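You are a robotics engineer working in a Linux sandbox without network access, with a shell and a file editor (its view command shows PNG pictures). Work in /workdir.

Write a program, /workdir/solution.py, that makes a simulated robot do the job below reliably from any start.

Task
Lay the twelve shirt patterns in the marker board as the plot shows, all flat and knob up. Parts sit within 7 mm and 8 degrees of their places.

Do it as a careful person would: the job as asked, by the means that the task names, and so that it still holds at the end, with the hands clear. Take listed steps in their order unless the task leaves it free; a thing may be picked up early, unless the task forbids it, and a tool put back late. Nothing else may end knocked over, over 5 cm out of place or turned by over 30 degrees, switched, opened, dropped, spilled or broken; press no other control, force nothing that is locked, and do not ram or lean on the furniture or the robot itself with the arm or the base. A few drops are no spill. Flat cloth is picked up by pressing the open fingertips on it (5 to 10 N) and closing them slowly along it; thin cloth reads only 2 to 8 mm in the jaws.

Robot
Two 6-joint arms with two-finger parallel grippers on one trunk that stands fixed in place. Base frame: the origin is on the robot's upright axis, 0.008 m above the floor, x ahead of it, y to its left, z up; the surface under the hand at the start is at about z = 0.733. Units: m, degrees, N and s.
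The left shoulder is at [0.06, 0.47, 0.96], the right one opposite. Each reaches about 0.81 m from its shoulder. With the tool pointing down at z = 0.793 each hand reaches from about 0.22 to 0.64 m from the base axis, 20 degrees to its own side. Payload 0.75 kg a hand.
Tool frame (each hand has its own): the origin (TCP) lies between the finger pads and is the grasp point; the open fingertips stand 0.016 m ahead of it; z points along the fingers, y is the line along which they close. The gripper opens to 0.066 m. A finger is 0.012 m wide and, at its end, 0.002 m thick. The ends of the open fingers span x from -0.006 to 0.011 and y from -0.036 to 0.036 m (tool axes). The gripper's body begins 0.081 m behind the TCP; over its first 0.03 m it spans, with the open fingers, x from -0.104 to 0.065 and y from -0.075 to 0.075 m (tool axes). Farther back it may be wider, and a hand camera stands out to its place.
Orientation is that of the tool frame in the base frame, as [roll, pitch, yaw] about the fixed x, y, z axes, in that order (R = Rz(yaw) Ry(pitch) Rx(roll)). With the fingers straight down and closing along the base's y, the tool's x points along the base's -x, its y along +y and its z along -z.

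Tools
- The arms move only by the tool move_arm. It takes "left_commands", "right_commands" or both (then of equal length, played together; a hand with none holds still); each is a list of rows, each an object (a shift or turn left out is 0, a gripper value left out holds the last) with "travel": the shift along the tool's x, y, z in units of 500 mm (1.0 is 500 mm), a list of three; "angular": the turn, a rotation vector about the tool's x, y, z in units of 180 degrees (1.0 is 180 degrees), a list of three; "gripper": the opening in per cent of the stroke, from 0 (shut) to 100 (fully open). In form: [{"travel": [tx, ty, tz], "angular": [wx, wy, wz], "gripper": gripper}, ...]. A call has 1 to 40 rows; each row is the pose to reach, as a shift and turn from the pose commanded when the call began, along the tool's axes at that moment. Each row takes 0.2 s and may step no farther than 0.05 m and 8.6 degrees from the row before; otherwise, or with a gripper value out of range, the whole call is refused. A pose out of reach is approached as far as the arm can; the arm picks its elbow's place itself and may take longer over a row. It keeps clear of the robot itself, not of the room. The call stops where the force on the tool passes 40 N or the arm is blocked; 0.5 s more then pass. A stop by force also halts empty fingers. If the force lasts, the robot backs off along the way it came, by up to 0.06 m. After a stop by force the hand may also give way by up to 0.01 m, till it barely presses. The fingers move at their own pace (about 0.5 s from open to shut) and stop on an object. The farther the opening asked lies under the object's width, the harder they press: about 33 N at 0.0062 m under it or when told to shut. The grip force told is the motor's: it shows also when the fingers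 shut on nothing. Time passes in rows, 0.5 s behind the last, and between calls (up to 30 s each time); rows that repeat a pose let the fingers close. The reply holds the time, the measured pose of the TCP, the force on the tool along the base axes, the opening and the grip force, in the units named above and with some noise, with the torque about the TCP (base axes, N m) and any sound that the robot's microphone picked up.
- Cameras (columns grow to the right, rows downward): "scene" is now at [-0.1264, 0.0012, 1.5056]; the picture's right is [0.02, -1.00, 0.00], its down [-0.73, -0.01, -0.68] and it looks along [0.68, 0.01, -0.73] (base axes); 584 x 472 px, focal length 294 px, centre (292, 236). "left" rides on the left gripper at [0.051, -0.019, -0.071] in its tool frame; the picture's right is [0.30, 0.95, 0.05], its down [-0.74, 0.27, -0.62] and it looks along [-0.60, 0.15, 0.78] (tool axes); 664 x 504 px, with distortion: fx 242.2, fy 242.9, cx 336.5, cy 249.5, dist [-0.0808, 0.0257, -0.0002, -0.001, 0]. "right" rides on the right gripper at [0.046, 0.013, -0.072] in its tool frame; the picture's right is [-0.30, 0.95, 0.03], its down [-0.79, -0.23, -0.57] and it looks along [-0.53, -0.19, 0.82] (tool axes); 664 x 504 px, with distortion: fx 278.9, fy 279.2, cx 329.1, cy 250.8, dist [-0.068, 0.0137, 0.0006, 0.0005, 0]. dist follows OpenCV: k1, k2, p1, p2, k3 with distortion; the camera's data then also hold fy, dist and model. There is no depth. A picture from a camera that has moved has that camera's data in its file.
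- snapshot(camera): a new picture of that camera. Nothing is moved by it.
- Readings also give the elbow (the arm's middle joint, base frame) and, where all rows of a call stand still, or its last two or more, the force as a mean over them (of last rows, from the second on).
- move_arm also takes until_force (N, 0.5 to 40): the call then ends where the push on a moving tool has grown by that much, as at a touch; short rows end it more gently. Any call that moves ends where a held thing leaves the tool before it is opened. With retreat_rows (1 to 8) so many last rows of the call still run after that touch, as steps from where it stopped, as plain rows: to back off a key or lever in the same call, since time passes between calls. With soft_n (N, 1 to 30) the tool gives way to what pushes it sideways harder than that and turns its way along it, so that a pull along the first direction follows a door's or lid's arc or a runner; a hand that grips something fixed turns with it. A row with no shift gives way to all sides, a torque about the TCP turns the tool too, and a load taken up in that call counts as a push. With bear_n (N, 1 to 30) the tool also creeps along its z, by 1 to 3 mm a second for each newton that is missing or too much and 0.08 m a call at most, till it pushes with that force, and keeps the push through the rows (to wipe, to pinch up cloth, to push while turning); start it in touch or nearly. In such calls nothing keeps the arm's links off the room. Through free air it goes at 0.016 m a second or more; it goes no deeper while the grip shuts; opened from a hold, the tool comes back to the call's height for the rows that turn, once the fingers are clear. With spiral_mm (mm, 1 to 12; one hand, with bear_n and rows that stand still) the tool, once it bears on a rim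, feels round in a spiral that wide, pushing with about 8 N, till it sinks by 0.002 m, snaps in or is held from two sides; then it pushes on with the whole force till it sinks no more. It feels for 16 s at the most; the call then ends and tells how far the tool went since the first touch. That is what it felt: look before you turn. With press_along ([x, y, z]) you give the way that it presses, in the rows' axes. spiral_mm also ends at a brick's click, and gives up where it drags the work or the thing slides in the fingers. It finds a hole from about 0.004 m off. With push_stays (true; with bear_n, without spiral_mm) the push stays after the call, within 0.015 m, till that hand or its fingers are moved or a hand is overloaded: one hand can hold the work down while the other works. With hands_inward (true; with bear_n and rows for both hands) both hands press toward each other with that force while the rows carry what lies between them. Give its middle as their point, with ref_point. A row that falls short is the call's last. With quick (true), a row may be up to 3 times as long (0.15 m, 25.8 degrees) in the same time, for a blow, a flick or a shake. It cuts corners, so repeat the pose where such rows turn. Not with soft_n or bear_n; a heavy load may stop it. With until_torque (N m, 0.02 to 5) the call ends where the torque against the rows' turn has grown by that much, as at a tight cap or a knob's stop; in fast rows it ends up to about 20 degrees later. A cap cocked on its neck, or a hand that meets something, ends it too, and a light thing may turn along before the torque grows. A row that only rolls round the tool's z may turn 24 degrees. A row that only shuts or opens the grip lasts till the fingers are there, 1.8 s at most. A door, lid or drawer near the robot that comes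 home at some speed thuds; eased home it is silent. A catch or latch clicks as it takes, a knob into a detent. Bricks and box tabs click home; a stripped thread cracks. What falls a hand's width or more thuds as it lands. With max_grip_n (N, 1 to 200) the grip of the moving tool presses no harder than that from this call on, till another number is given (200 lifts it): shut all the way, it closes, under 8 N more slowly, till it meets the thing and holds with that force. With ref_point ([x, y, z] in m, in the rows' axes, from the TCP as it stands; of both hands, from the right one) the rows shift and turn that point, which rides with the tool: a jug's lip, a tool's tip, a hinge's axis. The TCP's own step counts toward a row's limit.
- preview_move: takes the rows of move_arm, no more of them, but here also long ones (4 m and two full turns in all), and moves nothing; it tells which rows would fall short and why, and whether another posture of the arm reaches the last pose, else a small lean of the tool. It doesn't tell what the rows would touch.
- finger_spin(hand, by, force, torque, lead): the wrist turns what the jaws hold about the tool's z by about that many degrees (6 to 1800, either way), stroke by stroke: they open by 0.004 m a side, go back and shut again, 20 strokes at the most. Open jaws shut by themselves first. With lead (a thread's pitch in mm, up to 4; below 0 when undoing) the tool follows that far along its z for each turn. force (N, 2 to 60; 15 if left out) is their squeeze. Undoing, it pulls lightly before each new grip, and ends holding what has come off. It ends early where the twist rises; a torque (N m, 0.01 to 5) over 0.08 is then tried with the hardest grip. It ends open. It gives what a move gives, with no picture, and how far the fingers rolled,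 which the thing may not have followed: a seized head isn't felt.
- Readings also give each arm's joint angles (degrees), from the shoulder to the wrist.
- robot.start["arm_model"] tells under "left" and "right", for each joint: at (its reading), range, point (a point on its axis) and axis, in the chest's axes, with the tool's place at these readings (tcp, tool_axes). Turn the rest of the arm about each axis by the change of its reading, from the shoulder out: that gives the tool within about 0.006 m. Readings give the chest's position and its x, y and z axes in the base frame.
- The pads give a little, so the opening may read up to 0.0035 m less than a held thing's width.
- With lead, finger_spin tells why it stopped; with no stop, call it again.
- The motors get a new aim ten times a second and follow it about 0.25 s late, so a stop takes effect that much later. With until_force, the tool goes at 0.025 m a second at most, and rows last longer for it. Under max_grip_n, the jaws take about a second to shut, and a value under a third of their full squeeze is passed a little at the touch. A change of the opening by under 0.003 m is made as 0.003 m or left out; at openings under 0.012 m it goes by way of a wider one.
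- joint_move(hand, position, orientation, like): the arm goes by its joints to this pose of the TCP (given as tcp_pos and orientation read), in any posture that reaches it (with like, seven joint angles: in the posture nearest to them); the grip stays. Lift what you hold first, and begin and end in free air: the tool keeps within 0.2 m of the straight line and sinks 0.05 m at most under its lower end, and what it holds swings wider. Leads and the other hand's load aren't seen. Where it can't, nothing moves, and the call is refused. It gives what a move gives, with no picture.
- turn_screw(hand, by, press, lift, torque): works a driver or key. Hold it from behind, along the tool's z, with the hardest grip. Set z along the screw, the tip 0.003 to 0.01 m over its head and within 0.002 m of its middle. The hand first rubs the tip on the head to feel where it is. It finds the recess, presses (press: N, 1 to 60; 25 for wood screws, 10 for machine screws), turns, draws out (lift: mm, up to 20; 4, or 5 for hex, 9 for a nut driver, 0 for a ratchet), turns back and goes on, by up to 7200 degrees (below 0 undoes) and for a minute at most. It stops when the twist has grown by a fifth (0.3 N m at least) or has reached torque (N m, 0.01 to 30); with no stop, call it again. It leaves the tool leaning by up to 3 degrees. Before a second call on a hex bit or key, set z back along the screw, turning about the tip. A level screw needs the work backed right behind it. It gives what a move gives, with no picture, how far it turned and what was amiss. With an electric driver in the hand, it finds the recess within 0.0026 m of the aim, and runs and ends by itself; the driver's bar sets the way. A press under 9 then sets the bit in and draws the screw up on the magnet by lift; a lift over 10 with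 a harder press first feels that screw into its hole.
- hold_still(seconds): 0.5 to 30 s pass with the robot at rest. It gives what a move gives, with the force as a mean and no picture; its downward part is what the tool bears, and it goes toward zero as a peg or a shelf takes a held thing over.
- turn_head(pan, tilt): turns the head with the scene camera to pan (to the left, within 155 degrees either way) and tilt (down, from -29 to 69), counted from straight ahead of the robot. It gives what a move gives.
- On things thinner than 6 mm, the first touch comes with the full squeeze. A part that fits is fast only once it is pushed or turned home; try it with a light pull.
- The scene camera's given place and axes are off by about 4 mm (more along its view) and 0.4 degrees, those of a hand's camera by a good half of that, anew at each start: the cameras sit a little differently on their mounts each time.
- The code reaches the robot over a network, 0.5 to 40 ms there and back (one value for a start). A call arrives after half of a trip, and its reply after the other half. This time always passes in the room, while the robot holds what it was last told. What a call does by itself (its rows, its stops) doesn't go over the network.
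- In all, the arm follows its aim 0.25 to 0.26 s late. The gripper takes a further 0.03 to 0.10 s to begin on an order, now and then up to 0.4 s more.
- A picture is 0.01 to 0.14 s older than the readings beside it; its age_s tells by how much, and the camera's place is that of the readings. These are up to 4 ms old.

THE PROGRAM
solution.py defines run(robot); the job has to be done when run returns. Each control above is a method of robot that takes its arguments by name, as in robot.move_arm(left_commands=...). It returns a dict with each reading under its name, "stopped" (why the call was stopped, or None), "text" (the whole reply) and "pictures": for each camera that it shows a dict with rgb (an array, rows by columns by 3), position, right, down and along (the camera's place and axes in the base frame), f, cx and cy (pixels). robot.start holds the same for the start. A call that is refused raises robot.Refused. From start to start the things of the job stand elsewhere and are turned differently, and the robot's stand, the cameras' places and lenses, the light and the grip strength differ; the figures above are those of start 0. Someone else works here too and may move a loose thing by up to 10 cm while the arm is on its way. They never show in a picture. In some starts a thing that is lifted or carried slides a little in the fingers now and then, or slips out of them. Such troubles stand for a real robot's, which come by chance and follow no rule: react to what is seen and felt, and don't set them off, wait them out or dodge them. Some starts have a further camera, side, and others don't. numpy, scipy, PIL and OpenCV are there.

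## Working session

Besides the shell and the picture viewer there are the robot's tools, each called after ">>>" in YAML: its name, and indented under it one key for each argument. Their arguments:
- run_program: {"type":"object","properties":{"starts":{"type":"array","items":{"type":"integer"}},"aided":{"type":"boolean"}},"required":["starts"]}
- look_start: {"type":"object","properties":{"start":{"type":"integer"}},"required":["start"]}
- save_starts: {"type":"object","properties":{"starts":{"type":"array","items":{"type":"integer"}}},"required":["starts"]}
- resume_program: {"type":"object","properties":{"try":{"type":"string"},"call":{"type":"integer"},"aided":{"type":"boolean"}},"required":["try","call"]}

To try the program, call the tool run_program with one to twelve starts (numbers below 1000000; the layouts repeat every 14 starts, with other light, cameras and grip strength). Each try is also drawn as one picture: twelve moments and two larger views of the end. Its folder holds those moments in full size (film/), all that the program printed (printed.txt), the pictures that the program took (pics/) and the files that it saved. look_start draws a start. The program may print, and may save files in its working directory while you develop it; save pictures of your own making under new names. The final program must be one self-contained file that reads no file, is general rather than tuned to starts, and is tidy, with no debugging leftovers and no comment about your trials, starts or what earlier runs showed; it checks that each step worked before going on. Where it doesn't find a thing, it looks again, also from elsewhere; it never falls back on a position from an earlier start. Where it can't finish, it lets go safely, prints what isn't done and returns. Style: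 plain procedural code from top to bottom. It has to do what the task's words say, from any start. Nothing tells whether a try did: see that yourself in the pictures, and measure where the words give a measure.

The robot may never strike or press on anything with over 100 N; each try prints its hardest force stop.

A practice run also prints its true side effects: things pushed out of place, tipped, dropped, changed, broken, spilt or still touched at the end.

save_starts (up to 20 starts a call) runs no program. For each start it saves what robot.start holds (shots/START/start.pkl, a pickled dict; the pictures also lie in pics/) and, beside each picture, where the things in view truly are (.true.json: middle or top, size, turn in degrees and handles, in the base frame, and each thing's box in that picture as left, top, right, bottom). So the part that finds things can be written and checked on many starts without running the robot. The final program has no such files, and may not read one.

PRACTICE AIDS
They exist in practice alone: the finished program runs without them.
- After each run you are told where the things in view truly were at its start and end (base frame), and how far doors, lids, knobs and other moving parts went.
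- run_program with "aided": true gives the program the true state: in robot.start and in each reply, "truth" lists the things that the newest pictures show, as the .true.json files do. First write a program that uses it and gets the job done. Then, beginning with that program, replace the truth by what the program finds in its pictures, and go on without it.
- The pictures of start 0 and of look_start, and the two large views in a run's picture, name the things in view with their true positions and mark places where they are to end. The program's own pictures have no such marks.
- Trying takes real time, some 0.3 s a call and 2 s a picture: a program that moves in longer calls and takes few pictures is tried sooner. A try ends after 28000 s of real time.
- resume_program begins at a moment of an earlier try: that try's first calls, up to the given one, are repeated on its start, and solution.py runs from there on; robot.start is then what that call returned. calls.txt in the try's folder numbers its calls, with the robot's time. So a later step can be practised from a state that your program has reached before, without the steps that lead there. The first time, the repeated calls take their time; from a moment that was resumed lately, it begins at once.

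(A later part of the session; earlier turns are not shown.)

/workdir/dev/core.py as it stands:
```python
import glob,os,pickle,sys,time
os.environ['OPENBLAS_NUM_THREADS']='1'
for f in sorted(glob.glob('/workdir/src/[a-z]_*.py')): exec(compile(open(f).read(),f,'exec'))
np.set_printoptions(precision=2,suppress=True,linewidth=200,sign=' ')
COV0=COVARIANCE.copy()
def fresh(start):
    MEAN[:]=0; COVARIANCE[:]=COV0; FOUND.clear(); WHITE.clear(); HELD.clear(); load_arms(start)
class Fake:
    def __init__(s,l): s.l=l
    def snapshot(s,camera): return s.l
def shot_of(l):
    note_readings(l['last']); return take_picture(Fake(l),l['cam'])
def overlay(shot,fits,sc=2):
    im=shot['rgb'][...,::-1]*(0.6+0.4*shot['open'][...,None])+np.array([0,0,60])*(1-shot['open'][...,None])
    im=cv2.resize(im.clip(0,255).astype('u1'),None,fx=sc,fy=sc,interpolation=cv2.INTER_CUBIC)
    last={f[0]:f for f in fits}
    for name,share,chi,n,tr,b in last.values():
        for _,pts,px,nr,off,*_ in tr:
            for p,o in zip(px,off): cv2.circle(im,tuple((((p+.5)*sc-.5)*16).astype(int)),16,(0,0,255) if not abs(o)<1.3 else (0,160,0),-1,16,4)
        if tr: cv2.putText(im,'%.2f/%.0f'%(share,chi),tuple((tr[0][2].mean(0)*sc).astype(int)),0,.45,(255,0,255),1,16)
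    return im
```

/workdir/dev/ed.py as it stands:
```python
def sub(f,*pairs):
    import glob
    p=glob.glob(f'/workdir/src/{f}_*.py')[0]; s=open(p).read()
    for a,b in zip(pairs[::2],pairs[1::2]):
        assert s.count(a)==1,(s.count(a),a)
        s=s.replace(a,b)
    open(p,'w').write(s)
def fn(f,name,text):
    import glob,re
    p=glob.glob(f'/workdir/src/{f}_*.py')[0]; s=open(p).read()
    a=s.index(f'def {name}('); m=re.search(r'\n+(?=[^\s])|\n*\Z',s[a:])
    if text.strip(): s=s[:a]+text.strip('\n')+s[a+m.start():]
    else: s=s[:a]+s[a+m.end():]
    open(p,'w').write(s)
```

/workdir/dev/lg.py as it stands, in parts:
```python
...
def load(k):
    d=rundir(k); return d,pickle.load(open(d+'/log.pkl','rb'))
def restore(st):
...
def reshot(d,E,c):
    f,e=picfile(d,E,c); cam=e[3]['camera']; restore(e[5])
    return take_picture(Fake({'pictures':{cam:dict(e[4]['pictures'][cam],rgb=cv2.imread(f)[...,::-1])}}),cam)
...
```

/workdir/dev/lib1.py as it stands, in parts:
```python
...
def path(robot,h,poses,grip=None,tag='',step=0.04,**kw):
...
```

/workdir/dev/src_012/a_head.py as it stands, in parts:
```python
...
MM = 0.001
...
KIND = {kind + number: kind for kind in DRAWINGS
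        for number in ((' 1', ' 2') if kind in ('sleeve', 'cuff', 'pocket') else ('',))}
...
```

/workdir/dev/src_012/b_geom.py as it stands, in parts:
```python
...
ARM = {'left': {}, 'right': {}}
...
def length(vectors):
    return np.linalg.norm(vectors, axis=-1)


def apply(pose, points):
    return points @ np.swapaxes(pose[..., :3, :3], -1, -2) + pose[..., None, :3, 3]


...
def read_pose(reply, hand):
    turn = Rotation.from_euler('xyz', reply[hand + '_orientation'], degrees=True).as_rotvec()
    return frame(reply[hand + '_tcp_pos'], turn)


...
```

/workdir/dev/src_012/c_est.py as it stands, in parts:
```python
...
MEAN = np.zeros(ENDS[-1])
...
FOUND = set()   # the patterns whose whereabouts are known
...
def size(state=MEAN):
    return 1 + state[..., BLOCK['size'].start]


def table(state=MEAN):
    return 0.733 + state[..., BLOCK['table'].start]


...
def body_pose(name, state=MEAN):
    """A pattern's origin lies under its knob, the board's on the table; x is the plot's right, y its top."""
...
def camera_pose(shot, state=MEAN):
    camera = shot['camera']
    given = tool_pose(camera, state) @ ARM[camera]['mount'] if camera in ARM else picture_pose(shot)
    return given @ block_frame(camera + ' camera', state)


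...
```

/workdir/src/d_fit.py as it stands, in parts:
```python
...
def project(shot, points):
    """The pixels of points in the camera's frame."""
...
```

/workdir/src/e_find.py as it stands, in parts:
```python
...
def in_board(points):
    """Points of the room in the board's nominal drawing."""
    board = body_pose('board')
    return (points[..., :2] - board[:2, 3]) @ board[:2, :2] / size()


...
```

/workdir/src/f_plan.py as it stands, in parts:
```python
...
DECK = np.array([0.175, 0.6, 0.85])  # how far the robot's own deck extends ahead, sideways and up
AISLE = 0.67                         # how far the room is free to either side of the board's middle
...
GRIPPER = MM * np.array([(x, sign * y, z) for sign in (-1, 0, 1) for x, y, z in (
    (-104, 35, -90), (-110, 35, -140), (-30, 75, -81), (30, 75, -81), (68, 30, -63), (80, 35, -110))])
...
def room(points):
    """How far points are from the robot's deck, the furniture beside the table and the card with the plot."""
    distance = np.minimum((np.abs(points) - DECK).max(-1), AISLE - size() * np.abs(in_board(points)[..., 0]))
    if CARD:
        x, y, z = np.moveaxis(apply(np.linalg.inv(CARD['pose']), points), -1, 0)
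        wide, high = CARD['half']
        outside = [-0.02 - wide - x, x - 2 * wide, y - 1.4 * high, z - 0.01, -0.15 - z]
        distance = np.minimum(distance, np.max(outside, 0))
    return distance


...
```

>>> run_program:
  starts: [8,9,10,12,13,4]
  aided: true

```text
start 8: the program ran to its end; ended at 610 s after 247 calls; force stops 0; side effects: none; picture: runs/013_start8/film.png
truly, at the start (base frame, m): back pattern middle [0.67, 0.438, 0.747], turned 107.0 degrees; front pattern middle [0.401, 0.224, 0.747], turned -145.0 degrees; front pattern middle [0.369, -0.357, 0.747], turned -108.0 degrees; sleeve pattern middle [0.557, -0.27, 0.747], turned -56.0 degrees; sleeve pattern middle [0.25, -0.285, 0.747], turned 67.0 degrees; yoke pattern middle [0.263, 0.303, 0.747], turned 162.0 degrees; collar pattern middle [0.554, -0.39, 0.747], turned 142.0 degrees; collar stand pattern middle [0.404, -0.467, 0.747], turned -20.0 degrees; cuff pattern middle [0.502, 0.416, 0.747], turned -37.0 degrees; cuff pattern middle [0.39, 0.313, 0.747], turned -78.0 degrees; pocket pattern middle [0.574, 0.21, 0.747], turned -89.0 degrees; pocket pattern middle [0.32, 0.472, 0.747], turned -75.0 degrees; marker plot middle [0.753, 0.022, 0.874], turned -94.0 degrees
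truly, at the end (base frame, m): back pattern middle [0.67, 0.438, 0.747], turned 107.0 degrees; front pattern middle [0.4, 0.224, 0.747], turned -145.0 degrees; front pattern middle [0.42, -0.147, 0.763], turned -63.0 degrees; sleeve pattern middle [0.372, -0.162, 0.767], turned 74.0 degrees; sleeve pattern middle [0.25, -0.285, 0.747], turned 67.0 degrees; yoke pattern middle [0.267, 0.321, 0.744], turned 179.0 degrees; collar pattern middle [0.335, -0.076, 0.757], turned -144.0 degrees; collar stand pattern middle [0.331, -0.484, 0.747], turned 14.0 degrees; cuff pattern middle [0.436, 0.197, 0.747], turned -55.0 degrees; cuff pattern middle [0.375, 0.43, 0.747], turned -41.0 degrees; pocket pattern middle [0.626, 0.195, 0.747], turned 119.0 degrees; pocket pattern middle [0.311, 0.454, 0.746], turned 145.0 degrees
Not done: cuff 2, pocket 1, pocket 2, cuff 1, collar stand, collar, yoke, sleeve 2, right front, sleeve 1, left front, back not in place.
calls 247 cpu 27

start 9: the program ran to its end; ended at 655 s after 259 calls; force stops 0; side effects: marker pocket11 on the floor; picture: runs/013_start9/film.png
truly, at the start (base frame, m): back pattern middle [0.715, 0.326, 0.743], turned 6.0 degrees; front pattern middle [0.29, -0.264, 0.743], turned 99.0 degrees; front pattern middle [0.312, -0.508, 0.743], turned 60.0 degrees; sleeve pattern middle [0.417, 0.219, 0.743], turned 60.0 degrees; sleeve pattern middle [0.42, -0.269, 0.743], turned 83.0 degrees; yoke pattern middle [0.271, 0.032, 0.743], turned 80.0 degrees; collar pattern middle [0.517, -0.422, 0.743], turned 24.0 degrees; collar stand pattern middle [0.496, -0.497, 0.743], turned -2.0 degrees; cuff pattern middle [0.623, 0.091, 0.743], turned 80.0 degrees; cuff pattern middle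 [0.312, 0.137, 0.743], turned -70.0 degrees; pocket pattern middle [0.366, 0.47, 0.743], turned -100.0 degrees; pocket pattern middle [0.322, 0.242, 0.743], turned 76.0 degrees
truly, at the end (base frame, m): back pattern middle [0.715, 0.326, 0.743], turned 6.0 degrees; front pattern middle [0.29, -0.264, 0.743], turned 99.0 degrees; front pattern middle [0.459, -0.162, 0.762], turned 27.0 degrees; sleeve pattern middle [0.417, 0.219, 0.743], turned 60.0 degrees; sleeve pattern middle [0.377, -0.205, 0.753], turned -123.0 degrees; yoke pattern middle [0.291, 0.093, 0.743], turned 83.0 degrees; collar pattern middle [0.604, -0.447, 0.743], turned 10.0 degrees; collar stand pattern middle [0.54, -0.495, 0.743], turned -35.0 degrees; cuff pattern middle [0.458, 0.159, 0.743], turned -10.0 degrees; cuff pattern middle [0.27, 0.164, 0.743], turned -66.0 degrees; pocket pattern middle [0.35, 0.201, 0.743], turned 54.0 degrees
Not done: cuff 1, pocket 2, pocket 1, cuff 2, collar stand, collar, yoke, sleeve 1, right front, sleeve 2, left front, back not in place.
calls 259 cpu 24

start 10: the program ran to its end; ended at 597 s after 244 calls; force stops 0; side effects: none; picture: runs/013_start10/film.png
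truly, at the start (base frame, m): back pattern middle [0.64, 0.412, 0.741], turned 52.0 degrees; front pattern middle [0.306, -0.43, 0.741], turned 95.0 degrees; front pattern middle [0.485, -0.467, 0.741], turned -11.0 degrees; sleeve pattern middle [0.414, 0.33, 0.741], turned 171.0 degrees; sleeve pattern middle [0.383, -0.232, 0.741], turned -177.0 degrees; yoke pattern middle [0.651, -0.217, 0.741], turned -23.0 degrees; collar pattern middle [0.632, -0.365, 0.741], turned -179.0 degrees; collar stand pattern middle [0.315, 0.276, 0.741], turned 95.0 degrees; cuff pattern middle [0.614, 0.171, 0.741], turned 36.0 degrees; cuff pattern middle [0.329, 0.454, 0.741], turned 86.0 degrees; pocket pattern middle [0.249, 0.31, 0.741], turned 19.0 degrees; pocket pattern middle [0.271, 0.432, 0.741], turned -149.0 degrees
truly, at the end (base frame, m): back pattern middle [0.64, 0.412, 0.741], turned 52.0 degrees; front pattern middle [0.306, -0.43, 0.741], turned 95.0 degrees; front pattern middle [0.428, -0.103, 0.759], turned -27.0 degrees; sleeve pattern middle [0.414, 0.33, 0.741], turned 171.0 degrees; sleeve pattern middle [0.352, -0.138, 0.756], turned 82.0 degrees; yoke pattern middle [0.554, -0.231, 0.737], turned -24.0 degrees; collar pattern middle [0.63, -0.368, 0.741], turned 179.0 degrees; collar stand pattern middle [0.351, 0.223, 0.741], turned 127.0 degrees; cuff pattern middle [0.531, 0.25, 0.741], turned 51.0 degrees; cuff pattern middle [0.338, 0.407, 0.741], turned 48.0 degrees; pocket pattern middle [0.38, 0.161, 0.756], turned -73.0 degrees; pocket pattern middle [0.47, 0.084, 0.751], turned -62.0 degrees
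Not done: cuff 1, pocket 1, pocket 2, cuff 2, collar stand, collar, yoke, sleeve 1, right front, sleeve 2, left front, back not in place.
calls 244 cpu 25

start 12: the program ran to its end; ended at 625 s after 252 calls; force stops 0; side effects: marker pocket11 on the floor; picture: runs/013_start12/film.png
truly, at the start (base frame, m): back pattern middle [0.311, -0.44, 0.741], turned 66.0 degrees; front pattern middle [0.342, 0.31, 0.741], turned -81.0 degrees; front pattern middle [0.269, -0.186, 0.741], turned 92.0 degrees; sleeve pattern middle [0.465, 0.339, 0.741], turned -85.0 degrees; sleeve pattern middle [0.464, -0.209, 0.741], turned -104.0 degrees; yoke pattern middle [0.574, -0.345, 0.741], turned -141.0 degrees; collar pattern middle [0.393, -0.298, 0.741], turned -154.0 degrees; collar stand pattern middle [0.232, 0.523, 0.741], turned 16.0 degrees; cuff pattern middle [0.695, 0.363, 0.741], turned -139.0 degrees; cuff pattern middle [0.429, 0.442, 0.741], turned 175.0 degrees; pocket pattern middle [0.229, 0.402, 0.741], turned 59.0 degrees; pocket pattern middle [0.463, 0.576, 0.741], turned 112.0 degrees
truly, at the end (base frame, m): back pattern middle [0.311, -0.44, 0.741], turned 66.0 degrees; front pattern middle [0.342, 0.31, 0.741], turned -81.0 degrees; front pattern middle [0.374, -0.1, 0.757], turned -141.0 degrees; sleeve pattern middle [0.397, 0.193, 0.758], turned -142.0 degrees; sleeve pattern middle [0.464, -0.209, 0.741], turned -104.0 degrees; yoke pattern middle [0.66, -0.386, 0.741], turned -140.0 degrees; collar pattern middle [0.382, -0.31, 0.739], turned 152.0 degrees; collar stand pattern middle [0.234, 0.521, 0.741], turned 19.0 degrees; cuff pattern middle [0.547, 0.377, 0.741], turned -113.0 degrees; cuff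 pattern middle [0.392, 0.149, 0.751], turned 176.0 degrees; pocket pattern middle [0.229, 0.402, 0.741], turned 59.0 degrees; overlock thread cone middle [0.472, -0.791, 0.792], turned -89.0 degrees
Not done: cuff 2, pocket 2, pocket 1, cuff 1, collar stand, collar, yoke, sleeve 2, right front, sleeve 1, left front, back not in place.
calls 252 cpu 26 51 STOP joint 2 at its end (1 ; 101 STOP the arm would meet the; 105 STOP the arm would meet the; 109 STOP the arm would meet the

start 13: the program ran to its end; ended at 781 s after 304 calls; force stops 0; side effects: none; picture: runs/013_start13/film.png
truly, at the start (base frame, m): back pattern middle [0.558, 0.294, 0.746], turned -142.0 degrees; front pattern middle [0.242, -0.185, 0.746], turned -94.0 degrees; front pattern middle [0.416, 0.307, 0.746], turned 76.0 degrees; sleeve pattern middle [0.539, -0.272, 0.746], turned 94.0 degrees; sleeve pattern middle [0.412, -0.208, 0.746], turned -71.0 degrees; yoke pattern middle [0.471, -0.451, 0.746], turned -84.0 degrees; collar pattern middle [0.387, -0.395, 0.746], turned 28.0 degrees; collar stand pattern middle [0.243, 0.242, 0.746], turned -75.0 degrees; cuff pattern middle [0.386, 0.495, 0.746], turned 70.0 degrees; cuff pattern middle [0.312, 0.378, 0.746], turned 134.0 degrees; pocket pattern middle [0.496, 0.516, 0.746], turned 44.0 degrees; pocket pattern middle [0.347, 0.426, 0.746], turned 66.0 degrees
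truly, at the end (base frame, m): back pattern middle [0.558, 0.294, 0.746], turned -142.0 degrees; front pattern middle [0.242, -0.185, 0.746], turned -94.0 degrees; front pattern middle [0.461, 0.205, 0.763], turned 142.0 degrees; sleeve pattern middle [0.42, -0.086, 0.762], turned 111.0 degrees; sleeve pattern middle [0.412, -0.208, 0.746], turned -71.0 degrees; yoke pattern middle [0.433, -0.48, 0.743], turned -141.0 degrees; collar pattern middle [0.416, -0.416, 0.744], turned 14.0 degrees; collar stand pattern middle [0.24, 0.241, 0.746], turned -76.0 degrees; cuff pattern middle [0.299, 0.418, 0.746], turned -145.0 degrees; cuff pattern middle [0.265, 0.395, 0.746], turned 127.0 degrees; pocket pattern middle [0.513, 0.603, 0.745], turned 150.0 degrees; pocket pattern middle [0.337, 0.396, 0.746], turned 77.0 degrees; overlock thread cone middle [0.411, -0.786, 0.791], turned -94.0 degrees; cone dish middle [0.317, -0.781, 0.745], turned -94.0 degrees
Not done: cuff 2, pocket 2, pocket 1, cuff 1, collar stand, collar, yoke, sleeve 2, right front, sleeve 1, left front, back not in place.
calls 304 cpu 29

start 4: the program ran to its end; ended at 625 s after 266 calls; force stops 0; side effects: none; picture: runs/013_start4/film.png
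truly, at the start (base frame, m): back pattern middle [0.683, 0.271, 0.743], turned 125.0 degrees; front pattern middle [0.557, -0.24, 0.743], turned -53.0 degrees; front pattern middle [0.518, 0.28, 0.743], turned 52.0 degrees; sleeve pattern middle [0.291, -0.235, 0.743], turned 88.0 degrees; sleeve pattern middle [0.41, -0.243, 0.743], turned -97.0 degrees; yoke pattern middle [0.384, -0.354, 0.743], turned 37.0 degrees; collar pattern middle [0.254, -0.409, 0.743], turned 61.0 degrees; collar stand pattern middle [0.323, 0.165, 0.743], turned 102.0 degrees; cuff pattern middle [0.575, 0.404, 0.743], turned -12.0 degrees; cuff pattern middle [0.373, 0.375, 0.743], turned -86.0 degrees; pocket pattern middle [0.37, 0.291, 0.743], turned -55.0 degrees; pocket pattern middle [0.416, 0.433, 0.743], turned -107.0 degrees
truly, at the end (base frame, m): back pattern middle [0.683, 0.271, 0.743], turned 125.0 degrees; front pattern middle [0.557, -0.24, 0.743], turned -53.0 degrees; front pattern middle [0.439, 0.222, 0.755], turned 37.0 degrees; sleeve pattern middle [0.306, -0.078, 0.757], turned -174.0 degrees; sleeve pattern middle [0.41, -0.243, 0.743], turned -97.0 degrees; yoke pattern middle [0.403, -0.375, 0.739], turned 48.0 degrees; collar pattern middle [0.384, -0.059, 0.751], turned 40.0 degrees; collar stand pattern middle [0.294, 0.152, 0.739], turned 139.0 degrees; cuff pattern middle [0.556, 0.361, 0.743], turned 9.0 degrees; cuff pattern middle [0.387, 0.21, 0.743], turned -37.0 degrees; pocket pattern middle [0.439, 0.177, 0.758], turned -50.0 degrees; pocket pattern middle [0.398, 0.131, 0.752], turned 0.0 degrees; overlock thread cone middle [0.357, -0.811, 0.788], turned -102.0 degrees
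Not done: cuff 1, pocket 2, pocket 1, cuff 2, collar stand, collar, yoke, sleeve 1, right front, sleeve 2, left front, back not in place.
calls 266 cpu 24
```

```bash
cd /workdir/dev && cat > v5.py <<'E'
from lg import *
cases=[]
for d in sorted(glob.glob('../runs/013_*')):
    d,E=load(os.path.basename(d)); C={e[1]:e for e in E if e[0]=='call'}
    for e in E:
        if e[0]=='note' and e[2][0]=='dropped':
            _,n,p,edge=e[2]; V=[k[1] for k in E if k[0]=='note' and k[2][0]=='view' and k[2][1]==n]
            restore(C[V[-1]][5]); k=KIND[n].replace('left ','').replace('right ','')+' pattern'
            T=[t for c in V[::-1] for t in C[c][4]['truth'] if t['name']==k and not any(length(body_pose(o)[:2,3]-t['centre'][:2])<.016 for o in FOUND if k.split()[0] in o and o!=n and 'collar' not in o)]
            if not T: print(d[-8:],n,'gone'); continue
            t=T[0]; print(len(cases),d[-8:],n,'edge' if edge else 'tilt','moved %.0f'%(length(t['centre'][:2]-p)/MM),'tilt',t['tilt'],'z %.0f'%((t['centre'][2]-table())/MM))
            cases.append((os.path.basename(d),n,p,V,t))
pickle.dump(cases,open('topples.pkl','wb'))
E
python3 v5.py; python3 lg.py 013_start12 45 112 0 | grep -v "grip"
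```

```text
0 _start10 cuff 1 tilt moved 31 tilt 0 z 10
1 _start10 pocket 1 edge moved 11 tilt 0 z 25
2 _start10 pocket 2 edge moved 68 tilt 0 z 25
3 _start10 cuff 2 tilt moved 26 tilt 0 z 10
4 _start10 collar stand tilt moved 73 tilt 0 z 10
5 _start10 collar tilt moved 13 tilt 0 z 10
6 _start10 yoke tilt moved 24 tilt 125 z 6
7 _start10 sleeve 1 edge moved 7 tilt 14 z 25
8 _start10 right front edge moved 13 tilt 4 z 28
9 _start12 cuff 2 tilt moved 21 tilt 0 z 10
10 _start12 pocket 2 tilt moved 527 tilt 0 z -730
11 _start12 cuff 1 edge moved 252 tilt 0 z 10
12 _start12 collar stand tilt moved 16 tilt 0 z 10
13 _start12 collar tilt moved 35 tilt 96 z 7
14 _start12 yoke tilt moved 16 tilt 0 z 9
15 _start12 right front edge moved 4 tilt 0 z 25
16 _start12 sleeve 1 edge moved 18 tilt 18 z 26
17 _start13 cuff 2 tilt moved 114 tilt 0 z 10
18 _start13 pocket 2 tilt moved 96 tilt 120 z 9
19 _start13 pocket 1 tilt moved 256 tilt 120 z 9
20 _start13 cuff 1 tilt moved 30 tilt 0 z 10
21 _start13 collar stand tilt moved 21 tilt 0 z 10
22 _start13 collar tilt moved 54 tilt 96 z 8
23 _start13 yoke tilt moved 46 tilt 125 z 7
24 _start13 right front edge moved 7 tilt 0 z 27
25 _start13 sleeve 1 edge moved 2 tilt 6 z 26
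26 3_start4 cuff 1 tilt moved 67 tilt 13 z 12
27 3_start4 pocket 2 edge moved 4 tilt 0 z 25
28 3_start4 pocket 1 edge moved 25 tilt 0 z 25
29 3_start4 cuff 2 edge moved 219 tilt 13 z 11
30 3_start4 collar stand tilt moved 52 tilt 95 z 6
31 3_start4 collar edge moved 29 tilt 96 z 17
32 3_start4 yoke tilt moved 40 tilt 125 z 6
33 3_start4 sleeve 1 edge moved 36 tilt 16 z 25
34 3_start4 right front edge moved 35 tilt 10 z 23
35 3_start8 cuff 2 tilt moved 38 tilt 0 z 8
36 3_start8 pocket 1 tilt moved 31 tilt 120 z 7
37 3_start8 pocket 2 tilt moved 57 tilt 0 z 8
38 3_start8 cuff 1 edge moved 56 tilt 114 z 8
39 3_start8 collar stand tilt moved 90 tilt 0 z 8
40 3_start8 collar edge moved 58 tilt 0 z 19
41 3_start8 yoke tilt moved 29 tilt 125 z 5
42 3_start8 right front edge moved 8 tilt 0 z 24
43 3_start8 sleeve 1 edge moved 25 tilt 19 z 28
44 3_start9 cuff 1 tilt moved 93 tilt 0 z 10
45 3_start9 pocket 2 edge moved 92 tilt 0 z 10
46 3_start9 pocket 1 tilt moved 40 tilt 0 z 10
47 3_start9 cuff 2 edge moved 65 tilt 0 z 10
48 3_start9 collar stand tilt moved 16 tilt 0 z 10
49 3_start9 collar tilt moved 98 tilt 0 z 10
50 3_start9 yoke tilt moved 53 tilt 0 z 10
51 3_start9 sleeve 1 edge moved 8 tilt 14 z 22
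52 3_start9 right front edge moved 17 tilt 8 z 29
48 route 35.39
51 STOP joint 2 at its end (1 
53 route 2.78
64 route 14.89
66 dropped cuff 2 [0.57 0.38] False
66 route 4.00
68 view cuff 2
70 view cuff 2
72 view cuff 2
74 view cuff 2
89 dropped pocket 2 [0.47 0.56] False
91 view pocket 2
93 view pocket 2
95 view pocket 2
97 view pocket 2
101 STOP the arm would meet the
105 STOP the arm would meet the
109 STOP the arm would meet the
```

```bash
cd /workdir/dev && python3 - <<'E'
from lg import *
for d in sorted(glob.glob('../runs/*/log.pkl')):
    r=d.split('/')[2]
    if r<'009': continue
    d,E=load(r)
    for e in E:
        if e[0]=='call' and e[2]=='move_arm':
            h='left' if 'left_commands' in e[3] else 'right'; R=e[4]; m=[R[k] for k in R if 'reach' in k]
            if m and 'meet' in m[0]:
                P=read_pose(R,h); b=apply(P,GRIPPER); k=(np.abs(b)-DECK).max(-1).argmin()
                print(r,e[1],h,*[R.get(h+k) for k in('_tcp_pos','_orientation','_joint angles')],m[0].split('meet the')[1][:40],GRIPPER[k]/MM,b[k]/MM)
E
ls ../runs; ls
```

```text
009_start0 432 right [0.243, -0.3338, 0.7623] [-177.0, -11.1, -123.7] [41.6, 16.0, 0.0, 140.0, -10.1, 34.4, -6.2]  robot's body; short by 0.007 m and 0.0  [ 30.  75. -81.] [ 169.05 -302.06  843.6 ]
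011_start2 87 left [0.2009, 0.396, 0.7947] [-179.3, 13.7, 5.2] [21.0, 1.9, 0.0, 152.0, 8.6, 39.1, -161.1]  robot's body; short by 0.01 m and 0.0 d [-30.  75. -81.] [ 197.65  319.41  879.6 ]
012_start11 86 right [0.3216, 0.0417, 0.8168] [-178.8, -40.7, 29.6] [71.3, 38.8, 0.0, 90.0, -56.6, 30.0, -93.7]  robot's body; short by 0.02 m and 1.0 d [-110.    0. -140.] [171.17 -47.13 851.18]
012_start11 88 right [0.325, 0.0522, 0.8093] [-178.8, -42.0, 30.2] [71.5, 41.3, 0.0, 87.6, -59.4, 29.7, -91.5]  robot's body; short by 0.009 m and 0.0  [-110.  -35. -140.] [156.85  -8.57 840.26]
012_start11 90 right [0.3247, 0.0497, 0.8088] [-178.8, -42.2, 30.4] [71.4, 40.9, 0.0, 88.6, -60.6, 29.2, -90.4]  robot's body; short by 0.011 m and 0.0  [-110.  -35. -140.] [156.67 -11.71 839.14]
012_start11 1109 right [0.3201, 0.0495, 0.8143] [-178.0, -41.8, 32.5] [71.1, 39.4, 0.0, 90.2, -59.6, 26.8, -93.1]  robot's body; short by 0.014 m and 1.0  [-110.  -35. -140.] [155.43 -19.72 846.2 ]
012_start11 1111 right [0.3228, 0.0531, 0.8169] [-178.0, -42.7, 31.4] [71.4, 39.9, 0.0, 89.1, -60.8, 28.0, -91.3]  robot's body; short by 0.003 m and 0.0  [-110.  -35. -140.] [156.42 -13.2  846.03]
012_start11 1113 right [0.3225, 0.0532, 0.8173] [-178.3, -42.8, 31.7] [71.4, 39.9, 0.0, 89.0, -60.7, 28.2, -91.6]  robot's body; short by 0.003 m and 0.0  [-110.  -35. -140.] [156.13 -13.31 846.  ]
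013_start12 101 left [0.2141, 0.4048, 0.8272] [-178.8, -0.9, 3.6] [24.7, -14.1, 0.0, 156.8, -2.5, 37.0, -149.7]  robot's body; short by 0.005 m and 1.0  [-30.  75. -81.] [ 187.73  326.31  906.13]
013_start12 105 left [0.2109, 0.4019, 0.8333] [-179.1, -1.0, 0.8] [25.9, -16.2, 0.0, 156.8, -2.1, 38.8, -151.7]  robot's body; short by 0.013 m and 1.0  [-30.  75. -81.] [ 180.58  325.21  912.58]
013_start12 109 left [0.215, 0.399, 0.8087] [-179.1, -0.9, 15.8] [26.1, -8.4, 0.0, 157.3, -2.5, 31.0, -135.9]  robot's body; short by 0.01 m and 0.0 d [-30.  75. -81.] [ 205.7   317.11  888.03]
002_start1
003_start0
004_start0
004_start3
004_start6
005_start0
005_start3
006_start0
006_start11
006_start2
006_start5
007_start5
008_start0
009_start0
010_start0
011_start1
011_start2
011_start3
011_start6
012_start11
012_start4
012_start5
012_start6
012_start7
013_start10
013_start12
013_start13
013_start4
013_start8
013_start9
a.png
allfits.pkl
build.py
cal0.pkl
cal0b.pkl
cal3.pkl
cal3b.pkl
core.py
cs.pkl
deck.pkl
ed.py
finger.pkl
fingerviews.pkl
kin.py
lg.py
lib0.py
lib1.py
lib2.py
lib3.py
m_a.png
m_b.png
m_c.png
mont.py
mosaic.pkl
mosaic.png
mt.py
o1.txt
o2.txt
ov0
ov11
ov2
ov5
plotviews.pkl
rp.py
src_011
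src_012
state0.pkl
state11.pkl
state2.pkl
state5.pkl
t1.py
t10.py
t11.py
t2.py
t3.py
t4.py
t5.py
t6.py
t7.py
t8.py
t9.py
topples.pkl
u1.py
u10.py
u11.py
u12.py
u13.py
u14.py
u15.py
u2.py
u3.py
u4.py
u5.py
u6.py
u7.py
u8.py
u9.py
v1.py
v2.py
v3.py
v4.py
v5.py
vis0.py
x_topple.py
zm.py
```

```bash
cd /workdir/dev && python3 - <<'E'
from ed import *
sub('f', '''    """How far points are from the robot's deck, the furniture beside the table and the card with the plot."""
    distance = np.minimum((np.abs(points) - DECK).max(-1), AISLE - size() * np.abs(in_board(points)[..., 0]))
''','''    """How far points are from the robot's deck and shoulders, the furniture beside the table and the plot's card."""
    distance = np.min([(np.abs(points) - DECK).max(-1), AISLE - size() * np.abs(in_board(points)[..., 0]),
                       length(np.abs(points[..., :2]) - ARM['left']['points'][1, :2]) - 0.085], 0)
''')
E
cat > v6.py <<'E'
from lg import *
from functools import lru_cache
load=lru_cache(2)(load)
cases=pickle.load(open('topples.pkl','rb'))
def shots_of(k):
    r,n,p,V,t=cases[k]; d,E=load(r); S=[]
    for c in V:
        s=reshot(d,E,c); st=[e for e in E if e[0]=='fits' and e[1]==c]
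        if st: MEAN[:]=st[0][4]['MEAN']
        s['pose']=camera_pose(s); S.append(s)
    return n,p,t,S
def crop(s,c,im=None,w=50,sc=2):
    px=project(s,apply(np.linalg.inv(s['pose']),np.array([c])))[0]
    im=s['rgb'][...,::-1].clip(0,255).astype('u1') if im is None else im
    k=im.shape[0]/s['rgb'].shape[0]
    return cv2.resize(cv2.getRectSubPix(im,(int(2*w*k),int(2*w*k)),tuple(map(float,px*k))),(200,200),interpolation=cv2.INTER_CUBIC)
def tile(ims,cols=8):
    while len(ims)%cols: ims.append(ims[0]*0)
    cv2.imwrite('a.png',np.vstack([np.hstack(ims[i:i+cols]) for i in range(0,len(ims),cols)]))
if __name__=='__main__':
    ims=[]
    for k in (6,13,18,22,23,26,30,31,32,36,38,41):
        n,p,t,S=shots_of(k); ims+=[crop(s,t['centre'],w=65) for s in S]
    tile(ims)
E
python3 v6.py
```

```text
(no output)
```

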